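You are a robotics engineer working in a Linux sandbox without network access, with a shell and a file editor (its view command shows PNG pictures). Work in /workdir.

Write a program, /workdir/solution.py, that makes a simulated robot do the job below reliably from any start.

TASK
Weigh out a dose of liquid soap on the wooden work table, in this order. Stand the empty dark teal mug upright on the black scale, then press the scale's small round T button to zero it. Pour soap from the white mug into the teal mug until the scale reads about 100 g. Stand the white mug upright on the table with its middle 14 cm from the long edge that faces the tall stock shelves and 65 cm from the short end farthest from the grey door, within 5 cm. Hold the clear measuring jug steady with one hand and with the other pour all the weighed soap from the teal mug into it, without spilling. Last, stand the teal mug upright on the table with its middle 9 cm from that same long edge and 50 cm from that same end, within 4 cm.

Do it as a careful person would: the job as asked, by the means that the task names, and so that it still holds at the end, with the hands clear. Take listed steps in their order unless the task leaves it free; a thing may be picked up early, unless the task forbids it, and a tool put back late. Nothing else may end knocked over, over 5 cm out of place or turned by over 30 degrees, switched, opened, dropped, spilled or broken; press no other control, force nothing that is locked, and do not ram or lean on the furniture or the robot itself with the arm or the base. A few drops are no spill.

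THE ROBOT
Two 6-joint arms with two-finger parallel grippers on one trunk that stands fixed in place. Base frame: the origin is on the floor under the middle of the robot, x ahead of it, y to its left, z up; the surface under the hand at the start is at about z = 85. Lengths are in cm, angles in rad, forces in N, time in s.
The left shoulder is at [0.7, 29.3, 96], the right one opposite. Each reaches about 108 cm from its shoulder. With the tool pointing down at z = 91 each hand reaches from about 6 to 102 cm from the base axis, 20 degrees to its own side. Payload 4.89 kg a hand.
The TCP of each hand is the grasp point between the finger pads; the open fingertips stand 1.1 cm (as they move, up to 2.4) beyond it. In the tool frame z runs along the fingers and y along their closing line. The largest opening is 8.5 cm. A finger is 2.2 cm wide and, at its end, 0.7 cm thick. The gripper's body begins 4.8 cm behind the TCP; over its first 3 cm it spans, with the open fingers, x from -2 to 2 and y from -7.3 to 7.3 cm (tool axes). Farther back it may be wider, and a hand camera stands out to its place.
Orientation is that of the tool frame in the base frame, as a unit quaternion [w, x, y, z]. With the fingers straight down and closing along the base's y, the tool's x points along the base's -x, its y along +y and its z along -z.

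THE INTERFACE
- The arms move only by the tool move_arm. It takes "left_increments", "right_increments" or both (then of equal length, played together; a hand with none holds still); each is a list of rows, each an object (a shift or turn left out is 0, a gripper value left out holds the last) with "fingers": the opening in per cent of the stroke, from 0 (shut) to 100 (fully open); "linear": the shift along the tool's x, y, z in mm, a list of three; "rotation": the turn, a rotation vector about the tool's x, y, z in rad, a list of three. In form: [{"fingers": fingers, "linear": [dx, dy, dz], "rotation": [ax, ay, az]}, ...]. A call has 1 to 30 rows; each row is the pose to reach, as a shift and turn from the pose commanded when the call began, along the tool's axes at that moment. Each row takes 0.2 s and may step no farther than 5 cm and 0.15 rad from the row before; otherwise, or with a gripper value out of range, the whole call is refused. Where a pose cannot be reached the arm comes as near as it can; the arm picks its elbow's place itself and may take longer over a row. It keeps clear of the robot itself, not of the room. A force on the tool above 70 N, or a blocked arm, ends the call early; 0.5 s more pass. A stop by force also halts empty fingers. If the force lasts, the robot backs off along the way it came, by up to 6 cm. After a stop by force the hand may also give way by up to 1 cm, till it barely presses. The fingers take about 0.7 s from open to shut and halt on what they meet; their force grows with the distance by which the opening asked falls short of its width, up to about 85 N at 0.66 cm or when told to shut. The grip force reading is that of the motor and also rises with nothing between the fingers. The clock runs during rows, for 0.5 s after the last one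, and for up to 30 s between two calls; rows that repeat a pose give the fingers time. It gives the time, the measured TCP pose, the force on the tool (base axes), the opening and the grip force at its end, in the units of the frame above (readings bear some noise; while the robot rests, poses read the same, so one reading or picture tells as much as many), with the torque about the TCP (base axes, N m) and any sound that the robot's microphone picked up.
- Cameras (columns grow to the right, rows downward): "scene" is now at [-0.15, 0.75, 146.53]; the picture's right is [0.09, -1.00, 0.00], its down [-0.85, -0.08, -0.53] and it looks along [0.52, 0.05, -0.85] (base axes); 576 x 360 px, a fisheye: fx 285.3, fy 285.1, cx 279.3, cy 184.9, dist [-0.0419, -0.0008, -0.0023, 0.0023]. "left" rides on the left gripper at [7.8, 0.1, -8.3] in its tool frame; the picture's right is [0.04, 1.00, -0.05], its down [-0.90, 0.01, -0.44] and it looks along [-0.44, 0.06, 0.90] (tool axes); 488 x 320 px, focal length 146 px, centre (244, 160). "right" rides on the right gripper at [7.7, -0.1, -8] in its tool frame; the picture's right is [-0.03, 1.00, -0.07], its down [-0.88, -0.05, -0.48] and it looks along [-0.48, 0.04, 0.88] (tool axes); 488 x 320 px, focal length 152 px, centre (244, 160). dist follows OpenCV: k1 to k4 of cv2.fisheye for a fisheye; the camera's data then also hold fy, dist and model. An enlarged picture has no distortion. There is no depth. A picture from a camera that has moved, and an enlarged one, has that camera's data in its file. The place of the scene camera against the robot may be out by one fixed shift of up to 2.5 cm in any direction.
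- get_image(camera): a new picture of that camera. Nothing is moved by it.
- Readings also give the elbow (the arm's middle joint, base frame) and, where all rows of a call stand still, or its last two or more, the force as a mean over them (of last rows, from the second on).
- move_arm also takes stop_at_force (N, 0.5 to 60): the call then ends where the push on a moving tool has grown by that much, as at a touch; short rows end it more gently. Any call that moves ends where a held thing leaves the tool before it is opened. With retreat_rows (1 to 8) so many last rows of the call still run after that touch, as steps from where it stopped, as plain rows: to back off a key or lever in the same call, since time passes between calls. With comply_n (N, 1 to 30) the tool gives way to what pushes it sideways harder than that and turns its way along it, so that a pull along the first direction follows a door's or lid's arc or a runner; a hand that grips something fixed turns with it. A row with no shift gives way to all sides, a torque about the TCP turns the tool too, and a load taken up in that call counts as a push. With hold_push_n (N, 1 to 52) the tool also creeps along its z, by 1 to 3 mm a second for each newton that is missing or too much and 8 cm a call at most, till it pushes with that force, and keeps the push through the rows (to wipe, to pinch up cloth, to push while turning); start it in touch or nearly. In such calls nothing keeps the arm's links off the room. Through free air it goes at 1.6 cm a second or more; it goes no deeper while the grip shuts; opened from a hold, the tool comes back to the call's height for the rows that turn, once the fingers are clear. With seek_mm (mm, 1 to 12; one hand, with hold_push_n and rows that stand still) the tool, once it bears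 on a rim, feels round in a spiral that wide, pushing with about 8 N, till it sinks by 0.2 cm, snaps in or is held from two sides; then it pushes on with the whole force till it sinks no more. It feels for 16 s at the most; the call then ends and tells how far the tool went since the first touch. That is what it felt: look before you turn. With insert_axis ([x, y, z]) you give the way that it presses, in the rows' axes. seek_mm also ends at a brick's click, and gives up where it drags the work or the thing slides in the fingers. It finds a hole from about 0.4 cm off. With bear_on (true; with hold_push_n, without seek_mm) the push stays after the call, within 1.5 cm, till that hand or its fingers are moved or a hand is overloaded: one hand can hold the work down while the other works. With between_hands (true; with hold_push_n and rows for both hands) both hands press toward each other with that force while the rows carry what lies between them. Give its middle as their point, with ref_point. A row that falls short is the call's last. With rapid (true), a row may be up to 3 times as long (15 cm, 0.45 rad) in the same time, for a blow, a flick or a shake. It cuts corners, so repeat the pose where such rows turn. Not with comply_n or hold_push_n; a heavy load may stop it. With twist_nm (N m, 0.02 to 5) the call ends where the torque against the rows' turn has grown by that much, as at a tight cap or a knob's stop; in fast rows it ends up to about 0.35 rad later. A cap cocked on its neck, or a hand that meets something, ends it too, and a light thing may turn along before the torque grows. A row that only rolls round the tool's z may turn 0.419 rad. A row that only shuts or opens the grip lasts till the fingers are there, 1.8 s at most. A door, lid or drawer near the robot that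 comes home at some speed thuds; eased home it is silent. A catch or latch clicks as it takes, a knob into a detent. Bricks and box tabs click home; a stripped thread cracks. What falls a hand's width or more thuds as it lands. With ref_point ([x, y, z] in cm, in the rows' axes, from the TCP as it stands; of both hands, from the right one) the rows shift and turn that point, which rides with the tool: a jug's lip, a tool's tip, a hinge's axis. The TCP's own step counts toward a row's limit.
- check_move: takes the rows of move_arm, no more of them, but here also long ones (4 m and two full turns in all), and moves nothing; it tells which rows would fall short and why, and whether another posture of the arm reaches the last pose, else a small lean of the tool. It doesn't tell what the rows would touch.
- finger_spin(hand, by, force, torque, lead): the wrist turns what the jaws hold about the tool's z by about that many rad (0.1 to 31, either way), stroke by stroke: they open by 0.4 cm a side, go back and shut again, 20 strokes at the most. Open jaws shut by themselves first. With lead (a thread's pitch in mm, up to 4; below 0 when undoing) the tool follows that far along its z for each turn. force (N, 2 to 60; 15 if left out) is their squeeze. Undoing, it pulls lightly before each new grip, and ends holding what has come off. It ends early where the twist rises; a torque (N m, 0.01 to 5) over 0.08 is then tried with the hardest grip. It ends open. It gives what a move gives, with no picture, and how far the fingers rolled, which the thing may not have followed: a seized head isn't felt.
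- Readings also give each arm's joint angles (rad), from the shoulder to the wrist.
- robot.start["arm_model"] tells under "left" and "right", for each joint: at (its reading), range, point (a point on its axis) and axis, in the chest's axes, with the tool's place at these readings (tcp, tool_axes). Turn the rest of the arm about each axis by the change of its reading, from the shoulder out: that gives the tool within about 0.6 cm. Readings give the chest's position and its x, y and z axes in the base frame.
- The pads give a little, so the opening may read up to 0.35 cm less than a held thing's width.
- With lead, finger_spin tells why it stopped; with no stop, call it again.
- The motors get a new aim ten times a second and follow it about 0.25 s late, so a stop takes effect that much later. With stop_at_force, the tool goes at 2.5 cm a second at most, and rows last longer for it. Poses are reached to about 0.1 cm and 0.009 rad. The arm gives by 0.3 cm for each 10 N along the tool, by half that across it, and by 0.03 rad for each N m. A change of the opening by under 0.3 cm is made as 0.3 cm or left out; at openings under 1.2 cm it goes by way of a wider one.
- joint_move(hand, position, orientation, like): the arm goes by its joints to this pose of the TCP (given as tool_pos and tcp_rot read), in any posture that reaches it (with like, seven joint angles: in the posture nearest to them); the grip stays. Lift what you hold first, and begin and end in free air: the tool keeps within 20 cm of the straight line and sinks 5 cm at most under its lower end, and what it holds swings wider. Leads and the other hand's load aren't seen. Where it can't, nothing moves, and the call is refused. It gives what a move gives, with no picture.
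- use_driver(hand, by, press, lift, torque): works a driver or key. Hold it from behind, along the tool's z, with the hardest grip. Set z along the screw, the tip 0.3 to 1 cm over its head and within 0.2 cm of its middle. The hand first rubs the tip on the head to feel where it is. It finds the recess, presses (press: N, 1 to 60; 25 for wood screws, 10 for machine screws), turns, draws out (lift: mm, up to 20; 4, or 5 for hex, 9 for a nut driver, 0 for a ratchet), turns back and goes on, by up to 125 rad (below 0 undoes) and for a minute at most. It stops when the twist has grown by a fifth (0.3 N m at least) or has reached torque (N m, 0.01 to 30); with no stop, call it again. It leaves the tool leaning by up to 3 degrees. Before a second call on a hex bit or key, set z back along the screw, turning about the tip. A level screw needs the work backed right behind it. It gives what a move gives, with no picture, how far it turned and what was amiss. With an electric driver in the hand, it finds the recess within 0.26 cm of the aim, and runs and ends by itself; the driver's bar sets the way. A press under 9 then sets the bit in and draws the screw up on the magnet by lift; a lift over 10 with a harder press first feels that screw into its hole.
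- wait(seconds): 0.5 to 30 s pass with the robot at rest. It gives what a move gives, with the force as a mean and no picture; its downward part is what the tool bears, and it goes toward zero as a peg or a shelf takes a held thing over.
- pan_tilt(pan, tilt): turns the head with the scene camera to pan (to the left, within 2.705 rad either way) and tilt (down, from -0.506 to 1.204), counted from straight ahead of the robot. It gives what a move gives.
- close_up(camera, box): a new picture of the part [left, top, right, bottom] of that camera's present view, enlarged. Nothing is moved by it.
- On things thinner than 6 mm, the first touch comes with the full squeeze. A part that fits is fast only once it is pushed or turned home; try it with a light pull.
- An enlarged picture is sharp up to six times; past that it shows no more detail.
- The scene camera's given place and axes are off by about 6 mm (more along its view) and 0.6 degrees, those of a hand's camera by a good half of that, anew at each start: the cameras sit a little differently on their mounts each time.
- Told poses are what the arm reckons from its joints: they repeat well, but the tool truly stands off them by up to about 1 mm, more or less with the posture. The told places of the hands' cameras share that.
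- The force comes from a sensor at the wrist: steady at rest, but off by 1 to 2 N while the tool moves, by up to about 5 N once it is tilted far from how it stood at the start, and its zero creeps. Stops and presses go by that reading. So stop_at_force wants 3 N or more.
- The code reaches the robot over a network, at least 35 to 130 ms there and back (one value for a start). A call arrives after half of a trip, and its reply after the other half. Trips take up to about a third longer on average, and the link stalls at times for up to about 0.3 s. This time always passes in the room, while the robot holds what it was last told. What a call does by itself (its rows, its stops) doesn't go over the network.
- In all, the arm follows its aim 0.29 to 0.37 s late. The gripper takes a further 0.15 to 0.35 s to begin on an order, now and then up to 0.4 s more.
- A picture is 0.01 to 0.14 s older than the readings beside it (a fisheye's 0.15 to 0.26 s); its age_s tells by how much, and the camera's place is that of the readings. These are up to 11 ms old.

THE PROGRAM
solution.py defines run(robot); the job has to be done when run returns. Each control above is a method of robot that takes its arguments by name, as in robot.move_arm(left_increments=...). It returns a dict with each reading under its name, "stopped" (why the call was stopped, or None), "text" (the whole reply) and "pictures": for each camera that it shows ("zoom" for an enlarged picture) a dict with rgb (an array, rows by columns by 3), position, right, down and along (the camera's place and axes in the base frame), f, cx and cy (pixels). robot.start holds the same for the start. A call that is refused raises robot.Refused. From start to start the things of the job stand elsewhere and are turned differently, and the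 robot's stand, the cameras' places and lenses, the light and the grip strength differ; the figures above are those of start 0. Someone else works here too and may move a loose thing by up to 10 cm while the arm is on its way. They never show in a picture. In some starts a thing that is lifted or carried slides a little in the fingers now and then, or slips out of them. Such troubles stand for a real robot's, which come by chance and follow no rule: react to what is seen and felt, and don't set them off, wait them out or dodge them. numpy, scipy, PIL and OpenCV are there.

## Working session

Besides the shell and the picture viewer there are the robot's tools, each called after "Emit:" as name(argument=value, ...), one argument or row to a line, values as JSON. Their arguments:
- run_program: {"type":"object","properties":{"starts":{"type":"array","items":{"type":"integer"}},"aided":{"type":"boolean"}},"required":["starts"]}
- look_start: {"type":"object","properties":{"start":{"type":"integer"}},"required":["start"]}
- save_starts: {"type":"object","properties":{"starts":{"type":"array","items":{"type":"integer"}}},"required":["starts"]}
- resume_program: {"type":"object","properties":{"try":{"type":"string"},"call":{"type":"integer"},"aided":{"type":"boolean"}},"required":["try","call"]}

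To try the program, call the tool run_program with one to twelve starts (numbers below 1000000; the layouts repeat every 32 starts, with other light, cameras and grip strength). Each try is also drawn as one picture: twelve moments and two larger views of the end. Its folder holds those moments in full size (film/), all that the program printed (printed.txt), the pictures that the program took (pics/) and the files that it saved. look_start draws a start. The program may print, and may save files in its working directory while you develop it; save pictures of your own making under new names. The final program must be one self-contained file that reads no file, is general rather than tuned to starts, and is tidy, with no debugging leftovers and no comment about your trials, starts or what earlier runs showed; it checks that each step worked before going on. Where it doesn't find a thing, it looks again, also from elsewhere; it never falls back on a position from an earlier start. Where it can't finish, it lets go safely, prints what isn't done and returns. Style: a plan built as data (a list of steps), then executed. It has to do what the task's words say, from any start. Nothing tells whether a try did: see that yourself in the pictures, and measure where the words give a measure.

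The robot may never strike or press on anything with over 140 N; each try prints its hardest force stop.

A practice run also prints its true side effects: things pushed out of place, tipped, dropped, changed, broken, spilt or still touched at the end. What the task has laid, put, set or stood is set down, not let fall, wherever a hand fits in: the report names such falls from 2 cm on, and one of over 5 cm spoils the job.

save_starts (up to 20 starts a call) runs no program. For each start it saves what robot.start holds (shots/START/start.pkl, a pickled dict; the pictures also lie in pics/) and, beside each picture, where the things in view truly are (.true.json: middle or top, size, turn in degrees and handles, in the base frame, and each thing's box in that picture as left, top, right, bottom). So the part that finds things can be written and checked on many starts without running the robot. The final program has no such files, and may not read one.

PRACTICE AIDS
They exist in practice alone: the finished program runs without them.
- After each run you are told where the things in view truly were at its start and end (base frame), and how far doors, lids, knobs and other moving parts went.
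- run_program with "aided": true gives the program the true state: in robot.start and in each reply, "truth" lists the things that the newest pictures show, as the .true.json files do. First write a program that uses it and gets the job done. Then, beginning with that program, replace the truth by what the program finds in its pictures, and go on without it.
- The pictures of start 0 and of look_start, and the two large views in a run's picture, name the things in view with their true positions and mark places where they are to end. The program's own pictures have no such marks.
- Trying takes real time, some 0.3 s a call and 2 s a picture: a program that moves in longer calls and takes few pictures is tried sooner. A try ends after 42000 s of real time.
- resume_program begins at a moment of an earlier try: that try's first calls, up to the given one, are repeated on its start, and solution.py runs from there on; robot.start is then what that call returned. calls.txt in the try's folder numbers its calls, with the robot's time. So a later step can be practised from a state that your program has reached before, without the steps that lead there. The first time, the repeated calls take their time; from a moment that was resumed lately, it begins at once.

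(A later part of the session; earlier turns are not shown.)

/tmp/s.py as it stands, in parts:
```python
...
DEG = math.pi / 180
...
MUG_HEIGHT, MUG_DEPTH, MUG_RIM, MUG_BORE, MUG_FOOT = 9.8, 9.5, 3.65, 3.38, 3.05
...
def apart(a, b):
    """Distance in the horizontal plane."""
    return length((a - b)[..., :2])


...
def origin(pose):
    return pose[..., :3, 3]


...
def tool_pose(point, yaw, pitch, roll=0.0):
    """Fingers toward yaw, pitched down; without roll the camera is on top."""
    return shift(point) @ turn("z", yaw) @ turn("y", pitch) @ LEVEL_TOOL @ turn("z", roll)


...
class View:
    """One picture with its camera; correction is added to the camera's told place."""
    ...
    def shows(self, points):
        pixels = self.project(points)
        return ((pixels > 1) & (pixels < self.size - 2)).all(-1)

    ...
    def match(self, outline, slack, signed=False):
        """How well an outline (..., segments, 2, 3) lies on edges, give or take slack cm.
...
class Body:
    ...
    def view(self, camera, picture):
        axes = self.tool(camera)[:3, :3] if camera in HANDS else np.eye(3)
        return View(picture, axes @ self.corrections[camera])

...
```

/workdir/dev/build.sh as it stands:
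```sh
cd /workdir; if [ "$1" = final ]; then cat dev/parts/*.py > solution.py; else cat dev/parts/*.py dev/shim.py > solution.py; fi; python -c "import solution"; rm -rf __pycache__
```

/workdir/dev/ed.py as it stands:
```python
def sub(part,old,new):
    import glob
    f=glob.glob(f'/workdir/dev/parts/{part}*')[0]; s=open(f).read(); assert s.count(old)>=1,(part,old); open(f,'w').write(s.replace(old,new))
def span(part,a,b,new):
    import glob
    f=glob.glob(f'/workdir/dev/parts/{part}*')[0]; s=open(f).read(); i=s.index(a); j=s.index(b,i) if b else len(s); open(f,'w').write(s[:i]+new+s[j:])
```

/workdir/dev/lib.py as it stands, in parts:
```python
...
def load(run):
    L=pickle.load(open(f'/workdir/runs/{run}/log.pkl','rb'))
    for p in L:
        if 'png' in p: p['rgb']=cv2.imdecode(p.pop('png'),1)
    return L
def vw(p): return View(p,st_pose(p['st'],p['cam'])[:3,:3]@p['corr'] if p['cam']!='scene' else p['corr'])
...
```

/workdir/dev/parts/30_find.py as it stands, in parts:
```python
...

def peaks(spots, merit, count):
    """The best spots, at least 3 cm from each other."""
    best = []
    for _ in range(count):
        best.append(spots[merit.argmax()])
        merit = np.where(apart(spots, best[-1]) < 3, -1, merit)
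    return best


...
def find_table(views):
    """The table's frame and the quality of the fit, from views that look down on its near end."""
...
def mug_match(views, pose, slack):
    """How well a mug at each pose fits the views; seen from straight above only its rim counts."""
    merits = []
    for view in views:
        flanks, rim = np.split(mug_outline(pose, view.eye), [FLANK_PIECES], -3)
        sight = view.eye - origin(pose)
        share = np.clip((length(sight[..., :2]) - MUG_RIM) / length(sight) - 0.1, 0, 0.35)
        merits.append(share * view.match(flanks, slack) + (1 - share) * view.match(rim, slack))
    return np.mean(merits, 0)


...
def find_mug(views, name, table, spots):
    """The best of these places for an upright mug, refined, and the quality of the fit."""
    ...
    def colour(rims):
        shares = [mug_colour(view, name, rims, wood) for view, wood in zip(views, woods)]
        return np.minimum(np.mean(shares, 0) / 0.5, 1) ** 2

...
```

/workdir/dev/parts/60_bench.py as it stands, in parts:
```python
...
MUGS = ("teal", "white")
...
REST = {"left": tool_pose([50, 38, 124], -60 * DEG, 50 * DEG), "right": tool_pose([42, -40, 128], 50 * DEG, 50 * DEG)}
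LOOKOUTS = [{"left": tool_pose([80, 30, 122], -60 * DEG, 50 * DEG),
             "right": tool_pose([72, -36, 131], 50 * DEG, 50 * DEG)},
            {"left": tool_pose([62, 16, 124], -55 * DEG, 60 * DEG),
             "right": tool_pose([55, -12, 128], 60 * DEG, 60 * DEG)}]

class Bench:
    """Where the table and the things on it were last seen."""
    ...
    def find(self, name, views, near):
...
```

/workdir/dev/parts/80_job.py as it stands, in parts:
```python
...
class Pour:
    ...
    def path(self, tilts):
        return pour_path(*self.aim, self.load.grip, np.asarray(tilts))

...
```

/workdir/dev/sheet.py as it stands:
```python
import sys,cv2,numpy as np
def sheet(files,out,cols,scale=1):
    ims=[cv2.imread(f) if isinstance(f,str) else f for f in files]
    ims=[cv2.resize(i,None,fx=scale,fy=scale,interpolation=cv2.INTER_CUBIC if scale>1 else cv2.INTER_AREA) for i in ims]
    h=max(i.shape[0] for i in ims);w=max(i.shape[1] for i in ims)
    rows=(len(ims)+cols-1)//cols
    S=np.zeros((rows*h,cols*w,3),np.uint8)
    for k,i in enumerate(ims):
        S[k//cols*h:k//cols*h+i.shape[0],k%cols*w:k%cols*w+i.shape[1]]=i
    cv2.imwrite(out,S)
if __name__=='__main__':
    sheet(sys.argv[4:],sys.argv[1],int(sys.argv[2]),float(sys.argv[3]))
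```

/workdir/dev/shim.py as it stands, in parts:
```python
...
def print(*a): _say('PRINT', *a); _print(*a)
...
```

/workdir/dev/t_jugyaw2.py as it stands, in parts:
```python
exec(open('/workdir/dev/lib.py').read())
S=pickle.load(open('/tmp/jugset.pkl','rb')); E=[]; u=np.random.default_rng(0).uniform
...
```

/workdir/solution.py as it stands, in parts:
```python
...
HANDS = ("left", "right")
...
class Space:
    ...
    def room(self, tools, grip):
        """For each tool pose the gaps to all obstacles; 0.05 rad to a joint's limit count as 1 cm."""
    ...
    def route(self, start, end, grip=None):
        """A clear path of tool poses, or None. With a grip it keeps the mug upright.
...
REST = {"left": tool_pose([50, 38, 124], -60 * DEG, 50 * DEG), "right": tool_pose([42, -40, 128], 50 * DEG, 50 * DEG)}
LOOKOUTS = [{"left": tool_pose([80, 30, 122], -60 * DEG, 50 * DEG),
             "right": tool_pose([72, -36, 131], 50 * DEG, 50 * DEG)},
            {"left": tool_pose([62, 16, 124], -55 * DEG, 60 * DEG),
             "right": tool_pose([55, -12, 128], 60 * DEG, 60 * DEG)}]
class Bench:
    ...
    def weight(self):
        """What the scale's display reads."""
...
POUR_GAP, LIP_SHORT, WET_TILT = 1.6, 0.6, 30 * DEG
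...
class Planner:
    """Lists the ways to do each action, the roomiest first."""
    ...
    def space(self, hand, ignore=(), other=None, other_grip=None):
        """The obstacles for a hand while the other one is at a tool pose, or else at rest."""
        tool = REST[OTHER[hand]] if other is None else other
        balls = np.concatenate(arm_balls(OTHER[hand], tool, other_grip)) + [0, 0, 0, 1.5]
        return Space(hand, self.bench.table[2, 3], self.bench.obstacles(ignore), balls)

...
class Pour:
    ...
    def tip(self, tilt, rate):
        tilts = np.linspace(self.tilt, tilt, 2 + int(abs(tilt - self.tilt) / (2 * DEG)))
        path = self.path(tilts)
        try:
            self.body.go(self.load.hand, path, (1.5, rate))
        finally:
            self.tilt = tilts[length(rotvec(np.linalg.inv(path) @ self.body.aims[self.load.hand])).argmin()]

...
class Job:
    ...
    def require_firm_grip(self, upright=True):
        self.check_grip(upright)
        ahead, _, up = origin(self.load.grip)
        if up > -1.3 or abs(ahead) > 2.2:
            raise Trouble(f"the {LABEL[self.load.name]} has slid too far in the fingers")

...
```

Emit:
run_program(
  starts=[103,104,130,131,132,143],
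  aided=false,
)

```text
start 103: the program ran to its end; ended at 420 s after 239 calls; force stops 0; side effects: none; picture: runs/021_start103/film.png
truly, at the start (base frame, cm): tooth mug middle [89.8, 22.0, 90.2], turned 75.0 degrees; table scale pan top [64.6, 10.5, 87.0], turned -179.0 degrees; tooth mug middle [100.8, 1.9, 90.2], turned -169.0 degrees; work table top [127.8, 13.7, 85.2], turned -178.0 degrees; measuring jug middle [41.8, 15.0, 92.5], turned -84.0 degrees; nail brush middle [39.8, -0.3, 86.8], turned 178.0 degrees; bath thermometer middle [43.4, -24.0, 85.8], turned -169.0 degrees; blue cleaning cloth middle [61.2, -8.3, 85.3], its own corners [[68.9, -0.7, 85.3], [54.1, -0.8, 85.3], [53.8, -15.5, 85.3], [68.6, -15.5, 85.3]], 100% lying open
truly, at the end (base frame, cm): tooth mug middle [82.9, 17.3, 90.2], turned 101.0 degrees; table scale pan top [64.6, 10.5, 87.0], turned -179.0 degrees; tooth mug middle [98.1, 13.0, 90.2], turned 180.0 degrees; work table top [127.8, 13.7, 85.2], turned -178.0 degrees; measuring jug middle [41.8, 15.0, 92.5], turned -85.0 degrees; bath thermometer middle [43.4, -24.0, 85.8], turned -169.0 degrees
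truly, parts that move: water softener tap turns from 0 (shut) to 90 (open) degrees: 0 at the start, 0 to 0 on the way, 0 at the end; table scale tare button slides from 0 (shut) to 2 (open) mm: -0 at the start, -0 to 1.7 on the way, -0 at the end; cloths drawer slides from 0 (shut) to 272 (open) mm: 0 at the start, 0 to 0 on the way, 0 at the end; plasters drawer slides from 0 (shut) to 272 (open) mm: 0 at the start, 0 to 0 on the way, 0 at the end; guest shampoo flip top turns from 0 (shut) to 150 (open) degrees: -0 at the start, -0 to -0 on the way, -0 at the end
The job is done.

start 104: the program ran to its end; ended at 87 s after 46 calls; force stops 0; side effects: none; picture: runs/021_start104/film.png
truly, at the start (base frame, cm): tooth mug middle [85.5, -5.3, 90.5], turned 68.0 degrees; table scale pan top [67.9, -1.9, 87.4], turned 169.0 degrees; tooth mug middle [97.5, -29.5, 90.5], turned 82.0 degrees; work table top [129.1, -7.1, 85.6], turned 175.0 degrees; measuring jug middle [45.1, 7.5, 92.8], turned 76.0 degrees; nail brush middle [43.7, -10.2, 87.4], turned -176.0 degrees; bath thermometer middle [43.4, -27.1, 86.2], turned 179.0 degrees; blue cleaning cloth middle [60.3, -20.4, 85.7], its own corners [[68.8, -13.9, 85.7], [54.2, -12.0, 85.7], [52.0, -26.6, 85.7], [66.6, -28.4, 85.7]], 100% lying open; table scale middle [68.2, -0.1, 86.5], turned 169.0 degrees
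truly, at the end (base frame, cm): tooth mug middle [85.5, -5.3, 90.5], turned 68.0 degrees; table scale pan top [67.9, -1.9, 87.4], turned 169.0 degrees; tooth mug middle [97.5, -29.5, 90.5], turned 82.0 degrees; work table top [129.1, -7.1, 85.6], turned 175.0 degrees; measuring jug middle [45.1, 7.5, 92.8], turned 76.0 degrees; water softener tap middle [80.5, -42.5, 109.1], turned to 0.0 degrees (shut 0.0, open 90.0); bath thermometer middle [43.4, -27.1, 86.2], turned 179.0 degrees
truly, parts that move: table scale tare button slides from 0 (shut) to 2 (open) mm: -0 at the start, -0 to -0 on the way, -0 at the end; water softener tap turns from 0 (shut) to 90 (open) degrees: 0 at the start, 0 to 0 on the way, 0 at the end; guest shampoo flip top turns from 0 (shut) to 150 (open) degrees: -0 at the start, -0 to -0 on the way, -0 at the end
Trouble while trying to find the table and the things on it: the white mug is not to be seen.
Trouble while trying to find the table and the things on it: the white mug is not to be seen.
Trouble while trying to find the table and the things on it: the white mug is not to be seen.
Trouble while trying to find the table and the things on it: the white mug is not to be seen.
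Not done: find the table and the things on it; stand the teal mug on the scale; zero the scale; pour 100 g of soap into the teal mug; stand the white mug at its place; hold the jug and pour the soap into it; stand the teal mug at its place; make sure that the jug stands where it stood; make sure that the white mug is still at its place; make sure that the teal mug is still at its place; bring the hands clear.

start 130: the program ran to its end; ended at 398 s after 240 calls; force stops 0; side effects: none; picture: runs/021_start130/film.png
truly, at the start (base frame, cm): tooth mug middle [81.1, 21.0, 90.3], turned 131.0 degrees; table scale pan top [60.8, 11.5, 87.1], turned -177.0 degrees; tooth mug middle [87.2, -11.4, 90.3], turned -175.0 degrees; work table top [123.4, 18.6, 85.3], turned -174.0 degrees; measuring jug middle [41.2, 6.6, 92.6], turned 12.0 degrees; nail brush middle [43.1, -4.1, 87.0], turned -158.0 degrees; bath thermometer middle [43.0, -19.2, 85.9], turned 165.0 degrees; table scale middle [60.7, 13.3, 86.2], turned -177.0 degrees
truly, at the end (base frame, cm): tooth mug middle [76.7, 18.0, 90.3], turned 76.0 degrees; table scale pan top [60.8, 11.5, 87.1], turned -177.0 degrees; tooth mug middle [93.7, 15.7, 90.3], turned -161.0 degrees; work table top [123.4, 18.6, 85.3], turned -174.0 degrees; measuring jug middle [41.2, 6.5, 92.6], turned 12.0 degrees
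truly, parts that move: table scale tare button slides from 0 (shut) to 2 (open) mm: -0 at the start, -0 to 1.6 on the way, -0 at the end; water softener tap turns from 0 (shut) to 90 (open) degrees: 0 at the start, 0 to 0 on the way, 0 at the end; cloths drawer slides from 0 (shut) to 272 (open) mm: 0 at the start, 0 to 0 on the way, 0 at the end; plasters drawer slides from 0 (shut) to 272 (open) mm: 0 at the start, 0 to 0 on the way, 0 at the end; guest shampoo flip top turns from 0 (shut) to 150 (open) degrees: -0 at the start, -0 to -0 on the way, -0 at the end
The job is done.

start 131: the program ran to its end; ended at 408 s after 234 calls; force stops 0; side effects: none; picture: runs/021_start131/film.png
truly, at the start (base frame, cm): tooth mug middle [79.3, -6.5, 89.2], turned -156.0 degrees; table scale pan top [61.7, 0.5, 86.1], turned 176.0 degrees; tooth mug middle [91.8, -15.3, 89.2], turned -9.0 degrees; work table top [123.0, 0.8, 84.3], turned 179.0 degrees; measuring jug middle [41.3, 0.6, 91.5], turned -4.0 degrees; nail brush middle [34.2, -14.7, 85.9], turned -176.0 degrees; bath thermometer middle [34.4, -28.9, 84.9], turned -157.0 degrees; water softener tap middle [76.1, -42.4, 107.8], turned to 0.0 degrees (shut 0.0, open 90.0); blue cleaning cloth middle [55.4, -18.0, 84.4], its own corners [[63.4, -10.7, 84.4], [48.7, -10.1, 84.4], [47.6, -24.8, 84.4], [62.4, -25.4, 84.4]], 100% lying open; guest shampoo flip top middle [70.8, -22.4, 91.7], turned to -0.0 degrees (shut 0.0, open 150.0)
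truly, at the end (base frame, cm): tooth mug middle [78.3, 6.5, 89.2], turned 139.0 degrees; table scale pan top [61.7, 0.5, 86.1], turned 176.0 degrees; tooth mug middle [93.1, 1.2, 89.2], turned -4.0 degrees; work table top [123.0, 0.8, 84.3], turned 179.0 degrees; measuring jug middle [41.3, 0.6, 91.5], turned -4.0 degrees; water softener tap middle [76.1, -42.4, 107.8], turned to 0.0 degrees (shut 0.0, open 90.0); bath thermometer middle [34.4, -28.9, 84.9], turned -157.0 degrees
truly, parts that move: water softener tap turns from 0 (shut) to 90 (open) degrees: 0 at the start, 0 to 0 on the way, 0 at the end; guest shampoo flip top turns from 0 (shut) to 150 (open) degrees: -0 at the start, -0 to -0 on the way, -0 at the end; table scale tare button slides from 0 (shut) to 2 (open) mm: -0 at the start, -0 to 1.1 on the way, -0 at the end; cloths drawer slides from 0 (shut) to 272 (open) mm: 0 at the start, 0 to 0 on the way, 0 at the end; plasters drawer slides from 0 (shut) to 272 (open) mm: 0 at the start, 0 to 0 on the way, 0 at the end
The job is done.

start 132: the program ran to its end; ended at 432 s after 241 calls; force stops 0; side effects: none; picture: runs/021_start132/film.png
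truly, at the start (base frame, cm): tooth mug middle [85.5, 10.1, 90.1], turned -151.0 degrees; table scale pan top [57.4, -1.5, 87.0], turned 173.0 degrees; tooth mug middle [94.3, -23.4, 90.1], turned -13.0 degrees; work table top [120.8, -1.4, 85.2], turned 179.0 degrees; measuring jug middle [38.3, 2.8, 92.4], turned 147.0 degrees; nail brush middle [34.7, -17.2, 86.8], turned -137.0 degrees
truly, at the end (base frame, cm): tooth mug middle [76.6, 4.9, 90.1], turned 23.0 degrees; table scale pan top [57.4, -1.5, 87.0], turned 173.0 degrees; tooth mug middle [91.5, -0.6, 90.1], turned 15.0 degrees; work table top [120.8, -1.4, 85.2], turned 179.0 degrees; measuring jug middle [38.3, 2.7, 92.4], turned 147.0 degrees; water softener tap middle [74.6, -33.2, 108.7], turned to 0.0 degrees (shut 0.0, open 90.0); bath thermometer middle [33.9, -32.9, 85.8], turned -156.0 degrees
truly, parts that move: water softener tap turns from 0 (shut) to 90 (open) degrees: 0 at the start, 0 to 0 on the way, 0 at the end; soap press lever turns from 100 (shut) to 0 (open) degrees: 100 at the start, 100 to 100 on the way, 100 at the end; guest shampoo flip top turns from 0 (shut) to 150 (open) degrees: -0 at the start, -0 to -0 on the way, -0 at the end; table scale tare button slides from 0 (shut) to 2 (open) mm: -0 at the start, -0 to 2 on the way, -0 at the end; cloths drawer slides from 0 (shut) to 272 (open) mm: 0 at the start, 0 to 0 on the way, 0 at the end; plasters drawer slides from 0 (shut) to 272 (open) mm: 0 at the start, 0 to 0 on the way, 0 at the end; battery tester test button slides from 0 (shut) to 3 (open) mm: -0 at the start, -0 to -0 on the way, -0 at the end
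The job is done.

start 143: the program ran to its end; ended at 437 s after 253 calls; force stops 0; side effects: none; picture: runs/021_start143/film.png
truly, at the start (base frame, cm): tooth mug middle [86.7, 16.0, 89.9], turned -98.0 degrees; table scale pan top [65.8, 8.5, 86.8], turned 173.0 degrees; tooth mug middle [95.9, -6.1, 89.9], turned -42.0 degrees; work table top [128.1, 7.0, 85.0], turned 179.0 degrees; measuring jug middle [44.1, 12.9, 92.3], turned 15.0 degrees; nail brush middle [45.9, -2.3, 86.9], turned -169.0 degrees
truly, at the end (base frame, cm): tooth mug middle [83.5, 13.2, 89.9], turned -143.0 degrees; table scale pan top [65.8, 8.5, 86.8], turned 173.0 degrees; tooth mug middle [98.1, 7.9, 89.9], turned -35.0 degrees; work table top [128.1, 7.0, 85.0], turned 179.0 degrees; measuring jug middle [44.2, 12.9, 92.3], turned 14.0 degrees; water softener tap middle [80.2, -30.3, 108.5], turned to 0.0 degrees (shut 0.0, open 90.0)
truly, parts that move: water softener tap turns from 0 (shut) to 90 (open) degrees: 0 at the start, 0 to 0 on the way, 0 at the end; guest shampoo flip top turns from 0 (shut) to 150 (open) degrees: -0 at the start, -0 to -0 on the way, -0 at the end; table scale tare button slides from 0 (shut) to 2 (open) mm: -0 at the start, -0 to 1.2 on the way, -0 at the end; cloths drawer slides from 0 (shut) to 272 (open) mm: 0 at the start, 0 to 0 on the way, 0 at the end; plasters drawer slides from 0 (shut) to 272 (open) mm: 0 at the start, 0 to 0 on the way, 0 at the end
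The job is done.
```

```bash
cd /workdir && ls runs/021_start104/pics | grep png | tr '\n' ' '; cat runs/021_start104/pics/$(ls runs/021_start104/pics | grep left.json | sed -n 2p); python - <<'E'
import glob,cv2,sys
sys.path.insert(0,'/workdir/dev')
from sheet import sheet
F=[f for f in sorted(glob.glob('/workdir/runs/021_start104/pics/*.png')) if '000_' not in f]
sheet([cv2.resize(cv2.imread(F[i]),(488,320)) for i in (0,1,2,3,4,6)],'/workdir/pics/a.png',3,1.0)
E
```

```text
000_left.png 000_right.png 000_scene.png 003_scene.png 009_left.png 012_left.png 014_right.png 017_right.png 021_scene.png 023_left.png 026_left.png 028_right.png 031_right.png 035_scene.png 037_left.png 040_left.png 042_right.png 045_right.png 049_scene.png 051_left.png 054_left.png 056_right.png 059_right.png {"position": [80.53, 29.28, 133.52], "right": [-0.9059, -0.4232, -0.0114], "down": [-0.4113, 0.8862, -0.2132], "along": [0.1003, -0.1884, -0.9769], "f": 164.4, "cx": 244.0, "cy": 160.0, "age_s": 0.028}
```

View /workdir/pics/a.png

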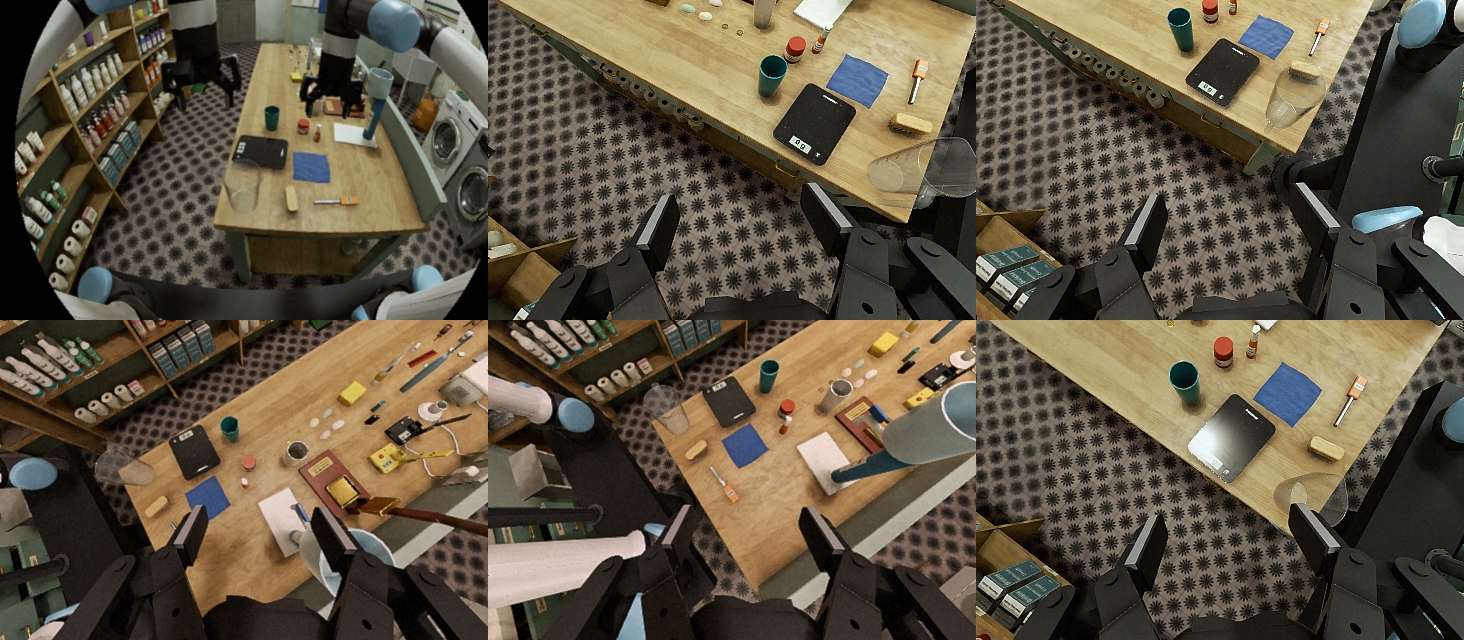

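```bash
cd /workdir && python - <<'E'
exec(open('/workdir/dev/ed.py').read())
sub('30','''def peaks(spots, merit, count):''','''def mean_shown(views, spots, merits):
    """For each spot the mean merit in those views that show it; one view among several counts as half a proof."""
    shown = np.array([view.shows(spots) for view in views])
    return (shown * merits).sum(0) / np.maximum(shown.sum(0), min(len(views), 2))


def peaks(spots, merit, count):''')
sub('30','''        merits.append(share * view.match(flanks, slack) + (1 - share) * view.match(rim, slack))
    return np.mean(merits, 0)''','''        merits.append(share * view.match(flanks, slack) + (1 - share) * view.match(rim, slack))
    return mean_shown(views, origin(pose), merits)''')
sub('30','''np.minimum(np.mean(shares, 0) / 0.5, 1) ** 2''','''np.minimum(mean_shown(views, rims, shares) / 0.5, 1) ** 2''')
sub('60','''tool_pose([80, 30, 122], -60 * DEG, 50 * DEG)''','''tool_pose([80, 28, 122], -65 * DEG, 40 * DEG)''')
sub('60','''tool_pose([62, 16, 124], -55 * DEG, 60 * DEG)''','''tool_pose([66, 12, 124], -55 * DEG, 45 * DEG)''')
sub('60','''tool_pose([55, -12, 128], 60 * DEG, 60 * DEG)''','''tool_pose([55, -12, 128], 55 * DEG, 50 * DEG)''')
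E
cat > dev/t_surv.py <<'E'
exec(open('/workdir/dev/lib.py').read())
import json
cv2.setNumThreads(1)
def pic(f):
    p=json.load(open(f[:-3]+'json')); p['rgb']=cv2.imread(f)[...,::-1]; return p
def go(V,truth):
    b=Bench(None); b.table,qt=find_table(V); b.poses['scale'],qs=b.find('scale',V,False); out=[qt,qs]
    for n in MUGS:
        pose,q=b.find(n,V,False); e=min(apart(origin(pose),np.array(t)) for t in truth)
        spots=b.spots(n,MUG_HEIGHT,False); spots=spots[apart(spots,origin(pose))>6]
        out+=[e,q,find_mug(V,n,b.table,spots)[1]]
    return out
if sys.argv[1]=='104':
    F=sorted(f for f in glob.glob('/workdir/runs/021_start104/pics/*.png') if '000_' not in f and 'scene' not in f)
    for k in (0,4): print(np.array(go([View(pic(f)) for f in F[k:k+4]],[[85.5,-5.3,0],[97.5,-29.5,0]])))
else:
    R=[]
    for d in sorted(glob.glob(f'/workdir/runs/{sys.argv[1]}_*')):
        L=pickle.load(open(d+'/log.pkl','rb'))[:30]
        for p in L[1:5]:
            if 'png' in p: p['rgb']=cv2.imdecode(p.pop('png'),1)
            p['corr']=[q for q in L if q['cam']==p['cam']][-1]['corr']
        R.append(go([vw(p) for p in L[1:5]],[t['centre'] for t in L[4]['st']['truth'] if t['name']=='tooth mug']))
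    R=np.array(R); print(len(R),'min',R.min(0),'max',R.max(0))
E
python dev/t_surv.py 104; (python dev/t_surv.py '01[02]' > /tmp/a.txt 2>&1 &); python dev/t_surv.py '01[39]'; sleep 15; cat /tmp/a.txt
```

```text
[0.69 0.69 0.52 0.69 0.01 0.89 0.45 0.21]
[0.69 0.57 0.51 0.7  0.02 1.03 0.54 0.19]
24 min [0.56 0.51 0.06 0.58 0.01 0.03 0.42 0.16] max [0.75 0.73 0.52 0.69 0.09 0.64 0.56 0.22]
22 min [0.56 0.41 0.04 0.58 0.   0.09 0.4  0.15] max [0.72 0.72 0.53 0.68 0.05 0.68 0.51 0.24]
```

```bash
cd /workdir && cat > dev/extra_dry.py <<'E'


def _dry(self, pour, grams):
    pour.tip(WET_TILT, 3 * DEG); self.bench.weight(); self.require_firm_grip(False)
Job.dose = _dry
DOSE_WITHIN = 200
E
python dev/t_plan.py 'range(0,1)'; python - <<'E'
exec(open('/workdir/dev/lib.py').read())
b=Bench(None); pl=Planner(b)
for lo in LOOKOUTS:
    for h in HANDS: print(h,pl.space(h).route(REST[h],lo[h]) is not None, pl.space(h).room(lo[h][None],None).min().round(1),end='; ')
E
bash dev/build.sh; cat dev/extra_dry.py >> solution.py
```

```text
0 True puts 0 cpu 10 maxc 1.4 
left True 10.4; right True 14.5; left True 10.7; right True 8.6; 
```

Emit:
run_program(
  starts=[104,160,161,162,163,164,165,166,167,169,170,171],
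  aided=true,
)

```text
start 104: the program ran to its end; ended at 387 s after 176 calls; force stops 0; side effects: none; picture: runs/022_start104/film.png
truly, at the start (base frame, cm): tooth mug middle [85.5, -5.3, 90.5], turned 68.0 degrees; table scale pan top [67.9, -1.9, 87.4], turned 169.0 degrees; tooth mug middle [97.5, -29.5, 90.5], turned 82.0 degrees; work table top [129.1, -7.1, 85.6], turned 175.0 degrees; measuring jug middle [45.1, 7.5, 92.8], turned 76.0 degrees; nail brush middle [43.7, -10.2, 87.4], turned -176.0 degrees; bath thermometer middle [43.4, -27.1, 86.2], turned 179.0 degrees; blue cleaning cloth middle [60.3, -20.4, 85.7], its own corners [[68.8, -13.9, 85.7], [54.2, -12.0, 85.7], [52.0, -26.6, 85.7], [66.6, -28.4, 85.7]], 100% lying open; table scale middle [68.2, -0.1, 86.5], turned 169.0 degrees
truly, at the end (base frame, cm): tooth mug middle [84.6, 2.1, 90.5], turned -77.0 degrees; table scale pan top [67.9, -1.9, 87.4], turned 169.0 degrees; tooth mug middle [99.5, -4.4, 90.5], turned 138.0 degrees; work table top [129.1, -7.1, 85.6], turned 175.0 degrees; measuring jug middle [44.9, 7.6, 92.8], turned 81.0 degrees; water softener tap middle [80.5, -42.5, 109.1], turned to 0.0 degrees (shut 0.0, open 90.0); bath thermometer middle [43.4, -27.1, 86.2], turned 179.0 degrees
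truly, parts that move: table scale tare button slides from 0 (shut) to 2 (open) mm: -0 at the start, -0 to 1.9 on the way, -0 at the end; water softener tap turns from 0 (shut) to 90 (open) degrees: 0 at the start, 0 to 0 on the way, 0 at the end; guest shampoo flip top turns from 0 (shut) to 150 (open) degrees: -0 at the start, -0 to -0 on the way, -0 at the end; plasters drawer slides from 0 (shut) to 272 (open) mm: 0 at the start, 0 to 0 on the way, 0 at the end; cloths drawer slides from 0 (shut) to 272 (open) mm: 0 at the start, 0 to 0 on the way, 0 at the end
The job is done.

start 160: the program ran to its end; ended at 351 s after 172 calls; force stops 0; side effects: none; picture: runs/022_start160/film.png
truly, at the start (base frame, cm): tooth mug middle [85.9, 6.0, 89.9], turned 46.0 degrees; table scale pan top [66.1, -1.7, 86.8], turned 173.0 degrees; tooth mug middle [100.9, -11.9, 89.9], turned -68.0 degrees; work table top [128.6, -4.7, 85.0], turned 176.0 degrees; measuring jug middle [44.5, 1.5, 92.2], turned -70.0 degrees; nail brush middle [39.3, -9.3, 86.6], turned 122.0 degrees; bath thermometer middle [43.1, -23.4, 85.6], turned -142.0 degrees
truly, at the end (base frame, cm): tooth mug middle [84.3, 3.6, 89.9], turned 66.0 degrees; table scale pan top [66.1, -1.7, 86.8], turned 173.0 degrees; tooth mug middle [99.2, -2.3, 89.9], turned -15.0 degrees; work table top [128.6, -4.7, 85.0], turned 176.0 degrees; measuring jug middle [44.4, 1.4, 92.2], turned -72.0 degrees
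truly, parts that move: table scale tare button slides from 0 (shut) to 2 (open) mm: -0 at the start, -0 to 1.2 on the way, -0 at the end; guest shampoo flip top turns from 0 (shut) to 150 (open) degrees: -0 at the start, -0 to -0 on the way, -0 at the end; water softener tap turns from 0 (shut) to 90 (open) degrees: 0 at the start, 0 to 0 on the way, 0 at the end; plasters drawer slides from 0 (shut) to 272 (open) mm: 0 at the start, 0 to 0 on the way, 0 at the end; cloths drawer slides from 0 (shut) to 272 (open) mm: 0 at the start, 0 to 0 on the way, 0 at the end
The job is done.

start 161: the program ran to its end; ended at 334 s after 170 calls; force stops 0; side effects: none; picture: runs/022_start161/film.png
truly, at the start (base frame, cm): tooth mug middle [80.2, 11.1, 88.9], turned -169.0 degrees; table scale pan top [60.6, 14.1, 85.8], turned -180.0 degrees; tooth mug middle [91.5, 5.0, 88.9], turned -97.0 degrees; work table top [123.8, 20.7, 84.0], turned -175.0 degrees; measuring jug middle [41.4, 13.1, 91.3], turned 85.0 degrees; nail brush middle [38.7, -1.2, 85.8], turned -158.0 degrees
truly, at the end (base frame, cm): tooth mug middle [79.1, 22.2, 88.9], turned 33.0 degrees; table scale pan top [60.6, 14.1, 85.8], turned -180.0 degrees; tooth mug middle [94.5, 18.7, 88.9], turned -68.0 degrees; work table top [123.8, 20.7, 84.0], turned -175.0 degrees; measuring jug middle [41.3, 13.1, 91.3], turned 86.0 degrees
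truly, parts that move: water softener tap turns from 0 (shut) to 90 (open) degrees: 0 at the start, 0 to 0 on the way, 0 at the end; table scale tare button slides from 0 (shut) to 2 (open) mm: -0 at the start, -0 to 1.6 on the way, -0 at the end; guest shampoo flip top turns from 0 (shut) to 150 (open) degrees: -0 at the start, -0 to -0 on the way, -0 at the end; plasters drawer slides from 0 (shut) to 272 (open) mm: 0 at the start, 0 to 0 on the way, 0 at the end; cloths drawer slides from 0 (shut) to 272 (open) mm: 0 at the start, 0 to 0 on the way, 0 at the end
The job is done.

start 162: the program ran to its end; ended at 334 s after 171 calls; force stops 0; side effects: none; picture: runs/022_start162/film.png
truly, at the start (base frame, cm): tooth mug middle [81.1, 21.0, 90.3], turned 131.0 degrees; table scale pan top [60.8, 11.5, 87.1], turned -177.0 degrees; table scale tare button middle [54.8, 21.6, 87.3], slid to -0.0 (shut 0.0, open 0.2); tooth mug middle [87.2, -11.4, 90.3], turned -175.0 degrees; work table top [123.4, 18.6, 85.3], turned -174.0 degrees; measuring jug middle [41.2, 6.6, 92.6], turned 12.0 degrees; nail brush middle [43.1, -4.1, 87.0], turned -158.0 degrees; bath thermometer middle [43.0, -19.2, 85.9], turned 165.0 degrees; blue cleaning cloth middle [58.4, -7.7, 85.4], its own corners [[65.5, 0.4, 85.4], [50.8, -0.7, 85.4], [51.5, -15.4, 85.4], [66.2, -14.4, 85.4]], 100% lying open; guest shampoo flip top middle [74.3, -8.7, 92.8], turned to -0.0 degrees (shut 0.0, open 150.0); guest shampoo bottle middle [74.3, -8.9, 88.8], turned -179.0 degrees; table scale middle [60.7, 13.3, 86.2], turned -177.0 degrees
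truly, at the end (base frame, cm): tooth mug middle [76.9, 17.7, 90.3], turned 89.0 degrees; table scale pan top [60.8, 11.5, 87.1], turned -177.0 degrees; tooth mug middle [93.7, 15.8, 90.3], turned -159.0 degrees; work table top [123.4, 18.6, 85.3], turned -174.0 degrees; measuring jug middle [41.3, 6.6, 92.6], turned 12.0 degrees
truly, parts that move: table scale tare button slides from 0 (shut) to 2 (open) mm: -0 at the start, -0 to -0 on the way, -0 at the end; guest shampoo flip top turns from 0 (shut) to 150 (open) degrees: -0 at the start, -0 to -0 on the way, -0 at the end; water softener tap turns from 0 (shut) to 90 (open) degrees: 0 at the start, 0 to 0 on the way, 0 at the end; cloths drawer slides from 0 (shut) to 272 (open) mm: 0 at the start, 0 to 0 on the way, 0 at the end; plasters drawer slides from 0 (shut) to 272 (open) mm: 0 at the start, 0 to 0 on the way, 0 at the end
The job is done.

start 163: the program ran to its end; ended at 566 s after 254 calls; force stops 0; side effects: none; picture: runs/022_start163/film.png
truly, at the start (base frame, cm): tooth mug middle [79.3, -6.5, 89.2], turned -156.0 degrees; table scale pan top [61.7, 0.5, 86.1], turned 176.0 degrees; tooth mug middle [91.8, -15.3, 89.2], turned -9.0 degrees; work table top [123.0, 0.8, 84.3], turned 179.0 degrees; measuring jug middle [41.3, 0.6, 91.5], turned -4.0 degrees
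truly, at the end (base frame, cm): tooth mug middle [78.1, 6.5, 89.2], turned 150.0 degrees; table scale pan top [61.7, 0.5, 86.1], turned 175.0 degrees; tooth mug middle [93.1, 1.4, 89.2], turned 3.0 degrees; work table top [123.0, 0.8, 84.3], turned 179.0 degrees; measuring jug middle [41.3, 0.6, 91.5], turned -5.0 degrees; water softener tap middle [76.1, -42.4, 107.8], turned to 0.0 degrees (shut 0.0, open 90.0); bath thermometer middle [34.4, -28.9, 84.9], turned -157.0 degrees
truly, parts that move: water softener tap turns from 0 (shut) to 90 (open) degrees: 0 at the start, 0 to 0 on the way, 0 at the end; guest shampoo flip top turns from 0 (shut) to 150 (open) degrees: -0 at the start, -0 to -0 on the way, -0 at the end; table scale tare button slides from 0 (shut) to 2 (open) mm: -0 at the start, -0 to 2 on the way, -0 at the end; cloths drawer slides from 0 (shut) to 272 (open) mm: 0 at the start, 0 to 0 on the way, 0 at the end; plasters drawer slides from 0 (shut) to 272 (open) mm: 0 at the start, 0 to 0 on the way, 0 at the end
Trouble while trying to hold the jug and pour the soap into it: the measuring jug seems to have been moved.
Trouble while trying to hold the jug and pour the soap into it: soap is left in the teal mug.
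The job is done.

start 164: the program ran to its end; ended at 368 s after 173 calls; force stops 0; side effects: none; picture: runs/022_start164/film.png
truly, at the start (base frame, cm): tooth mug middle [85.5, 10.1, 90.1], turned -151.0 degrees; table scale pan top [57.4, -1.5, 87.0], turned 173.0 degrees; tooth mug middle [94.3, -23.4, 90.1], turned -13.0 degrees; work table top [120.8, -1.4, 85.2], turned 179.0 degrees; measuring jug middle [38.3, 2.8, 92.4], turned 147.0 degrees; nail brush middle [34.7, -17.2, 86.8], turned -137.0 degrees
truly, at the end (base frame, cm): tooth mug middle [76.3, 4.4, 90.1], turned 24.0 degrees; table scale pan top [57.4, -1.5, 87.0], turned 173.0 degrees; tooth mug middle [90.9, -0.8, 90.1], turned 20.0 degrees; work table top [120.8, -1.4, 85.2], turned 179.0 degrees; measuring jug middle [38.2, 2.6, 92.4], turned 150.0 degrees; water softener tap middle [74.6, -33.2, 108.7], turned to 0.0 degrees (shut 0.0, open 90.0); bath thermometer middle [33.9, -32.9, 85.8], turned -156.0 degrees
truly, parts that move: water softener tap turns from 0 (shut) to 90 (open) degrees: 0 at the start, 0 to 0 on the way, 0 at the end; soap press lever turns from 100 (shut) to 0 (open) degrees: 100 at the start, 100 to 100 on the way, 100 at the end; guest shampoo flip top turns from 0 (shut) to 150 (open) degrees: -0 at the start, -0 to -0 on the way, -0 at the end; table scale tare button slides from 0 (shut) to 2 (open) mm: -0 at the start, -0 to 1.7 on the way, -0 at the end; cloths drawer slides from 0 (shut) to 272 (open) mm: 0 at the start, 0 to 0 on the way, 0 at the end; plasters drawer slides from 0 (shut) to 272 (open) mm: 0 at the start, 0 to 0 on the way, 0 at the end; battery tester test button slides from 0 (shut) to 3 (open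) mm: -0 at the start, -0 to -0 on the way, -0 at the end
The job is done.

start 165: the program ran to its end; ended at 319 s after 169 calls; force stops 0; side effects: none; picture: runs/022_start165/film.png
truly, at the start (base frame, cm): tooth mug middle [92.3, 16.5, 90.5], turned 87.0 degrees; table scale pan top [68.6, 10.1, 87.4], turned -172.0 degrees; tooth mug middle [97.4, -4.5, 90.5], turned 82.0 degrees; work table top [129.2, 15.9, 85.6], turned -176.0 degrees; measuring jug middle [47.2, 10.6, 92.9], turned 102.0 degrees; nail brush middle [48.3, -4.8, 87.2], turned 179.0 degrees
truly, at the end (base frame, cm): tooth mug middle [83.6, 17.7, 90.5], turned 23.0 degrees; table scale pan top [68.6, 10.1, 87.4], turned -172.0 degrees; tooth mug middle [99.0, 13.9, 90.5], turned 87.0 degrees; work table top [129.2, 15.9, 85.6], turned -176.0 degrees; measuring jug middle [47.0, 10.6, 92.9], turned 103.0 degrees
truly, parts that move: water softener tap turns from 0 (shut) to 90 (open) degrees: 0 at the start, 0 to 0 on the way, 0 at the end; table scale tare button slides from 0 (shut) to 2 (open) mm: -0 at the start, -0 to 1.7 on the way, -0 at the end; cloths drawer slides from 0 (shut) to 272 (open) mm: 0 at the start, 0 to 0 on the way, 0 at the end; guest shampoo flip top turns from 0 (shut) to 150 (open) degrees: -0 at the start, -0 to -0 on the way, -0 at the end; plasters drawer slides from 0 (shut) to 272 (open) mm: 0 at the start, 0 to 0 on the way, 0 at the end
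The job is done.

start 166: the program ran to its end; ended at 331 s after 171 calls; force stops 0; side effects: none; picture: runs/022_start166/film.png
truly, at the start (base frame, cm): tooth mug middle [87.5, 10.3, 90.2], turned 148.0 degrees; table scale pan top [66.2, 2.7, 87.1], turned 179.0 degrees; tooth mug middle [89.2, -7.5, 90.2], turned -19.0 degrees; work table top [127.2, -2.6, 85.3], turned 175.0 degrees; measuring jug middle [43.1, 11.3, 92.5], turned -75.0 degrees; nail brush middle [41.2, -7.0, 86.9], turned -149.0 degrees
truly, at the end (base frame, cm): tooth mug middle [82.9, 6.5, 90.2], turned -172.0 degrees; table scale pan top [66.2, 2.7, 87.1], turned 179.0 degrees; tooth mug middle [97.4, 0.1, 90.2], turned 18.0 degrees; work table top [127.2, -2.6, 85.3], turned 175.0 degrees; measuring jug middle [43.1, 11.3, 92.5], turned -76.0 degrees; bath thermometer middle [41.2, -29.5, 85.9], turned 167.0 degrees; water softener tap middle [81.7, -33.3, 108.8], turned to 0.0 degrees (shut 0.0, open 90.0)
truly, parts that move: water softener tap turns from 0 (shut) to 90 (open) degrees: 0 at the start, 0 to 0 on the way, 0 at the end; guest shampoo flip top turns from 0 (shut) to 150 (open) degrees: -0 at the start, -0 to -0 on the way, -0 at the end; table scale tare button slides from 0 (shut) to 2 (open) mm: -0 at the start, -0 to 1.9 on the way, -0 at the end; cloths drawer slides from 0 (shut) to 272 (open) mm: 0 at the start, 0 to 0 on the way, 0 at the end; plasters drawer slides from 0 (shut) to 272 (open) mm: 0 at the start, 0 to 0 on the way, 0 at the end
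The job is done.

start 167: the program ran to its end; ended at 320 s after 170 calls; force stops 0; side effects: none; picture: runs/022_start167/film.png
truly, at the start (base frame, cm): tooth mug middle [89.8, 22.0, 90.2], turned 75.0 degrees; table scale pan top [64.6, 10.5, 87.0], turned -179.0 degrees; tooth mug middle [100.8, 1.9, 90.2], turned -169.0 degrees; work table top [127.8, 13.7, 85.2], turned -178.0 degrees; measuring jug middle [41.8, 15.0, 92.5], turned -84.0 degrees; nail brush middle [39.8, -0.3, 86.8], turned 178.0 degrees; bath thermometer middle [43.4, -24.0, 85.8], turned -169.0 degrees
truly, at the end (base frame, cm): tooth mug middle [83.0, 17.1, 90.2], turned 101.0 degrees; table scale pan top [64.6, 10.5, 87.0], turned -179.0 degrees; tooth mug middle [98.2, 12.8, 90.2], turned 179.0 degrees; work table top [127.8, 13.7, 85.2], turned -178.0 degrees; measuring jug middle [41.8, 15.0, 92.5], turned -84.0 degrees; bath thermometer middle [43.4, -24.0, 85.8], turned -169.0 degrees
truly, parts that move: water softener tap turns from 0 (shut) to 90 (open) degrees: 0 at the start, 0 to 0 on the way, 0 at the end; table scale tare button slides from 0 (shut) to 2 (open) mm: -0 at the start, -0 to 1.9 on the way, -0 at the end; cloths drawer slides from 0 (shut) to 272 (open) mm: 0 at the start, 0 to 0 on the way, 0 at the end; plasters drawer slides from 0 (shut) to 272 (open) mm: 0 at the start, 0 to 0 on the way, 0 at the end; guest shampoo flip top turns from 0 (shut) to 150 (open) degrees: -0 at the start, -0 to -0 on the way, -0 at the end
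The job is done.

start 169: the program ran to its end; ended at 330 s after 171 calls; force stops 0; side effects: none; picture: runs/022_start169/film.png
truly, at the start (base frame, cm): tooth mug middle [83.9, 7.6, 89.5], turned -107.0 degrees; table scale pan top [63.9, 7.4, 86.4], turned -176.0 degrees; tooth mug middle [95.3, -7.3, 89.5], turned 149.0 degrees; work table top [126.7, 9.6, 84.6], turned -179.0 degrees; measuring jug middle [43.1, 9.8, 91.8], turned -14.0 degrees; nail brush middle [46.0, -8.2, 86.4], turned 130.0 degrees; bath thermometer middle [39.8, -16.8, 85.2], turned -167.0 degrees
truly, at the end (base frame, cm): tooth mug middle [82.0, 13.6, 89.5], turned -134.0 degrees; table scale pan top [63.9, 7.4, 86.4], turned -176.0 degrees; tooth mug middle [97.0, 9.2, 89.5], turned 148.0 degrees; work table top [126.7, 9.6, 84.6], turned -179.0 degrees; measuring jug middle [43.1, 9.7, 91.8], turned -16.0 degrees
truly, parts that move: water softener tap turns from 0 (shut) to 90 (open) degrees: 0 at the start, 0 to 0 on the way, 0 at the end; guest shampoo flip top turns from 0 (shut) to 150 (open) degrees: -0 at the start, -0 to -0 on the way, -0 at the end; table scale tare button slides from 0 (shut) to 2 (open) mm: -0 at the start, -0 to -0 on the way, -0 at the end; cloths drawer slides from 0 (shut) to 272 (open) mm: 0 at the start, 0 to 0 on the way, 0 at the end; plasters drawer slides from 0 (shut) to 272 (open) mm: 0 at the start, 0 to 0 on the way, 0 at the end
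The job is done.

start 170: the program ran to its end; ended at 355 s after 172 calls; force stops 0; side effects: none; picture: runs/022_start170/film.png
truly, at the start (base frame, cm): tooth mug middle [86.4, 7.1, 90.7], turned 29.0 degrees; table scale pan top [64.8, -1.7, 87.6], turned 179.0 degrees; tooth mug middle [92.0, -24.0, 90.7], turned -66.0 degrees; work table top [125.9, -4.0, 85.8], turned 178.0 degrees; measuring jug middle [40.0, -0.9, 93.1], turned 178.0 degrees; nail brush middle [36.9, -11.3, 87.6], turned 162.0 degrees; bath thermometer middle [43.9, -27.4, 86.4], turned -176.0 degrees; blue cleaning cloth middle [57.8, -20.9, 85.9], its own corners [[66.0, -13.9, 85.9], [51.3, -12.9, 85.9], [49.9, -27.5, 85.9], [64.6, -28.6, 85.9]], 100% lying open; guest shampoo flip top middle [73.0, -25.9, 93.9], turned to -0.0 degrees (shut 0.0, open 150.0)
truly, at the end (base frame, cm): tooth mug middle [81.6, 3.2, 90.7], turned 16.0 degrees; table scale pan top [64.8, -1.7, 87.6], turned 179.0 degrees; tooth mug middle [96.4, -2.6, 90.7], turned -15.0 degrees; work table top [125.9, -4.0, 85.8], turned 178.0 degrees; measuring jug middle [40.0, -0.9, 93.1], turned 178.0 degrees; bath thermometer middle [43.9, -27.4, 86.4], turned -176.0 degrees; water softener tap middle [81.0, -39.9, 109.3], turned to 0.0 degrees (shut 0.0, open 90.0)
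truly, parts that move: guest shampoo flip top turns from 0 (shut) to 150 (open) degrees: -0 at the start, -0 to -0 on the way, -0 at the end; water softener tap turns from 0 (shut) to 90 (open) degrees: 0 at the start, 0 to 0 on the way, 0 at the end; table scale tare button slides from 0 (shut) to 2 (open) mm: -0 at the start, -0 to 0.7 on the way, -0 at the end; cloths drawer slides from 0 (shut) to 272 (open) mm: 0 at the start, 0 to 0 on the way, 0 at the end; plasters drawer slides from 0 (shut) to 272 (open) mm: 0 at the start, 0 to 0 on the way, 0 at the end
The job is done.

start 171: the program ran to its end; ended at 334 s after 172 calls; force stops 0; side effects: none; picture: runs/022_start171/film.png
truly, at the start (base frame, cm): tooth mug middle [77.9, 9.6, 89.2], turned -56.0 degrees; table scale pan top [58.5, 7.0, 86.1], turned -179.0 degrees; tooth mug middle [92.9, -14.5, 89.2], turned -95.0 degrees; work table top [121.6, 8.0, 84.3], turned -180.0 degrees; measuring jug middle [36.2, 12.0, 91.6], turned 131.0 degrees; water softener tap middle [74.0, -31.0, 107.8], turned to 0.0 degrees (shut 0.0, open 90.0); nail brush middle [37.0, -11.5, 86.1], turned 174.0 degrees; guest shampoo flip top middle [68.8, -15.7, 92.0], turned to -0.0 degrees (shut 0.0, open 150.0); bath thermometer middle [38.1, -25.2, 84.9], turned -168.0 degrees; blue cleaning cloth middle [54.5, -12.4, 84.4], its own corners [[62.3, -5.0, 84.4], [47.6, -4.7, 84.4], [46.9, -19.4, 84.4], [61.6, -19.7, 84.4]], 100% lying open; guest shampoo bottle middle [68.8, -15.9, 87.9], turned -177.0 degrees
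truly, at the end (base frame, cm): tooth mug middle [76.6, 12.9, 89.2], turned -174.0 degrees; table scale pan top [58.5, 7.0, 86.1], turned -179.0 degrees; tooth mug middle [91.4, 8.2, 89.2], turned -107.0 degrees; work table top [121.6, 8.0, 84.3], turned -180.0 degrees; measuring jug middle [36.1, 12.0, 91.6], turned 132.0 degrees; water softener tap middle [74.0, -31.0, 107.8], turned to 0.0 degrees (shut 0.0, open 90.0)
truly, parts that move: water softener tap turns from 0 (shut) to 90 (open) degrees: 0 at the start, 0 to 0 on the way, 0 at the end; guest shampoo flip top turns from 0 (shut) to 150 (open) degrees: -0 at the start, -0 to -0 on the way, -0 at the end; soap press lever turns from 100 (shut) to 0 (open) degrees: 100 at the start, 100 to 100 on the way, 100 at the end; table scale tare button slides from 0 (shut) to 2 (open) mm: -0 at the start, -0 to 0.7 on the way, -0 at the end; cloths drawer slides from 0 (shut) to 272 (open) mm: 0 at the start, 0 to 0 on the way, 0 at the end; plasters drawer slides from 0 (shut) to 272 (open) mm: 0 at the start, 0 to 0 on the way, 0 at the end
The job is done.
```

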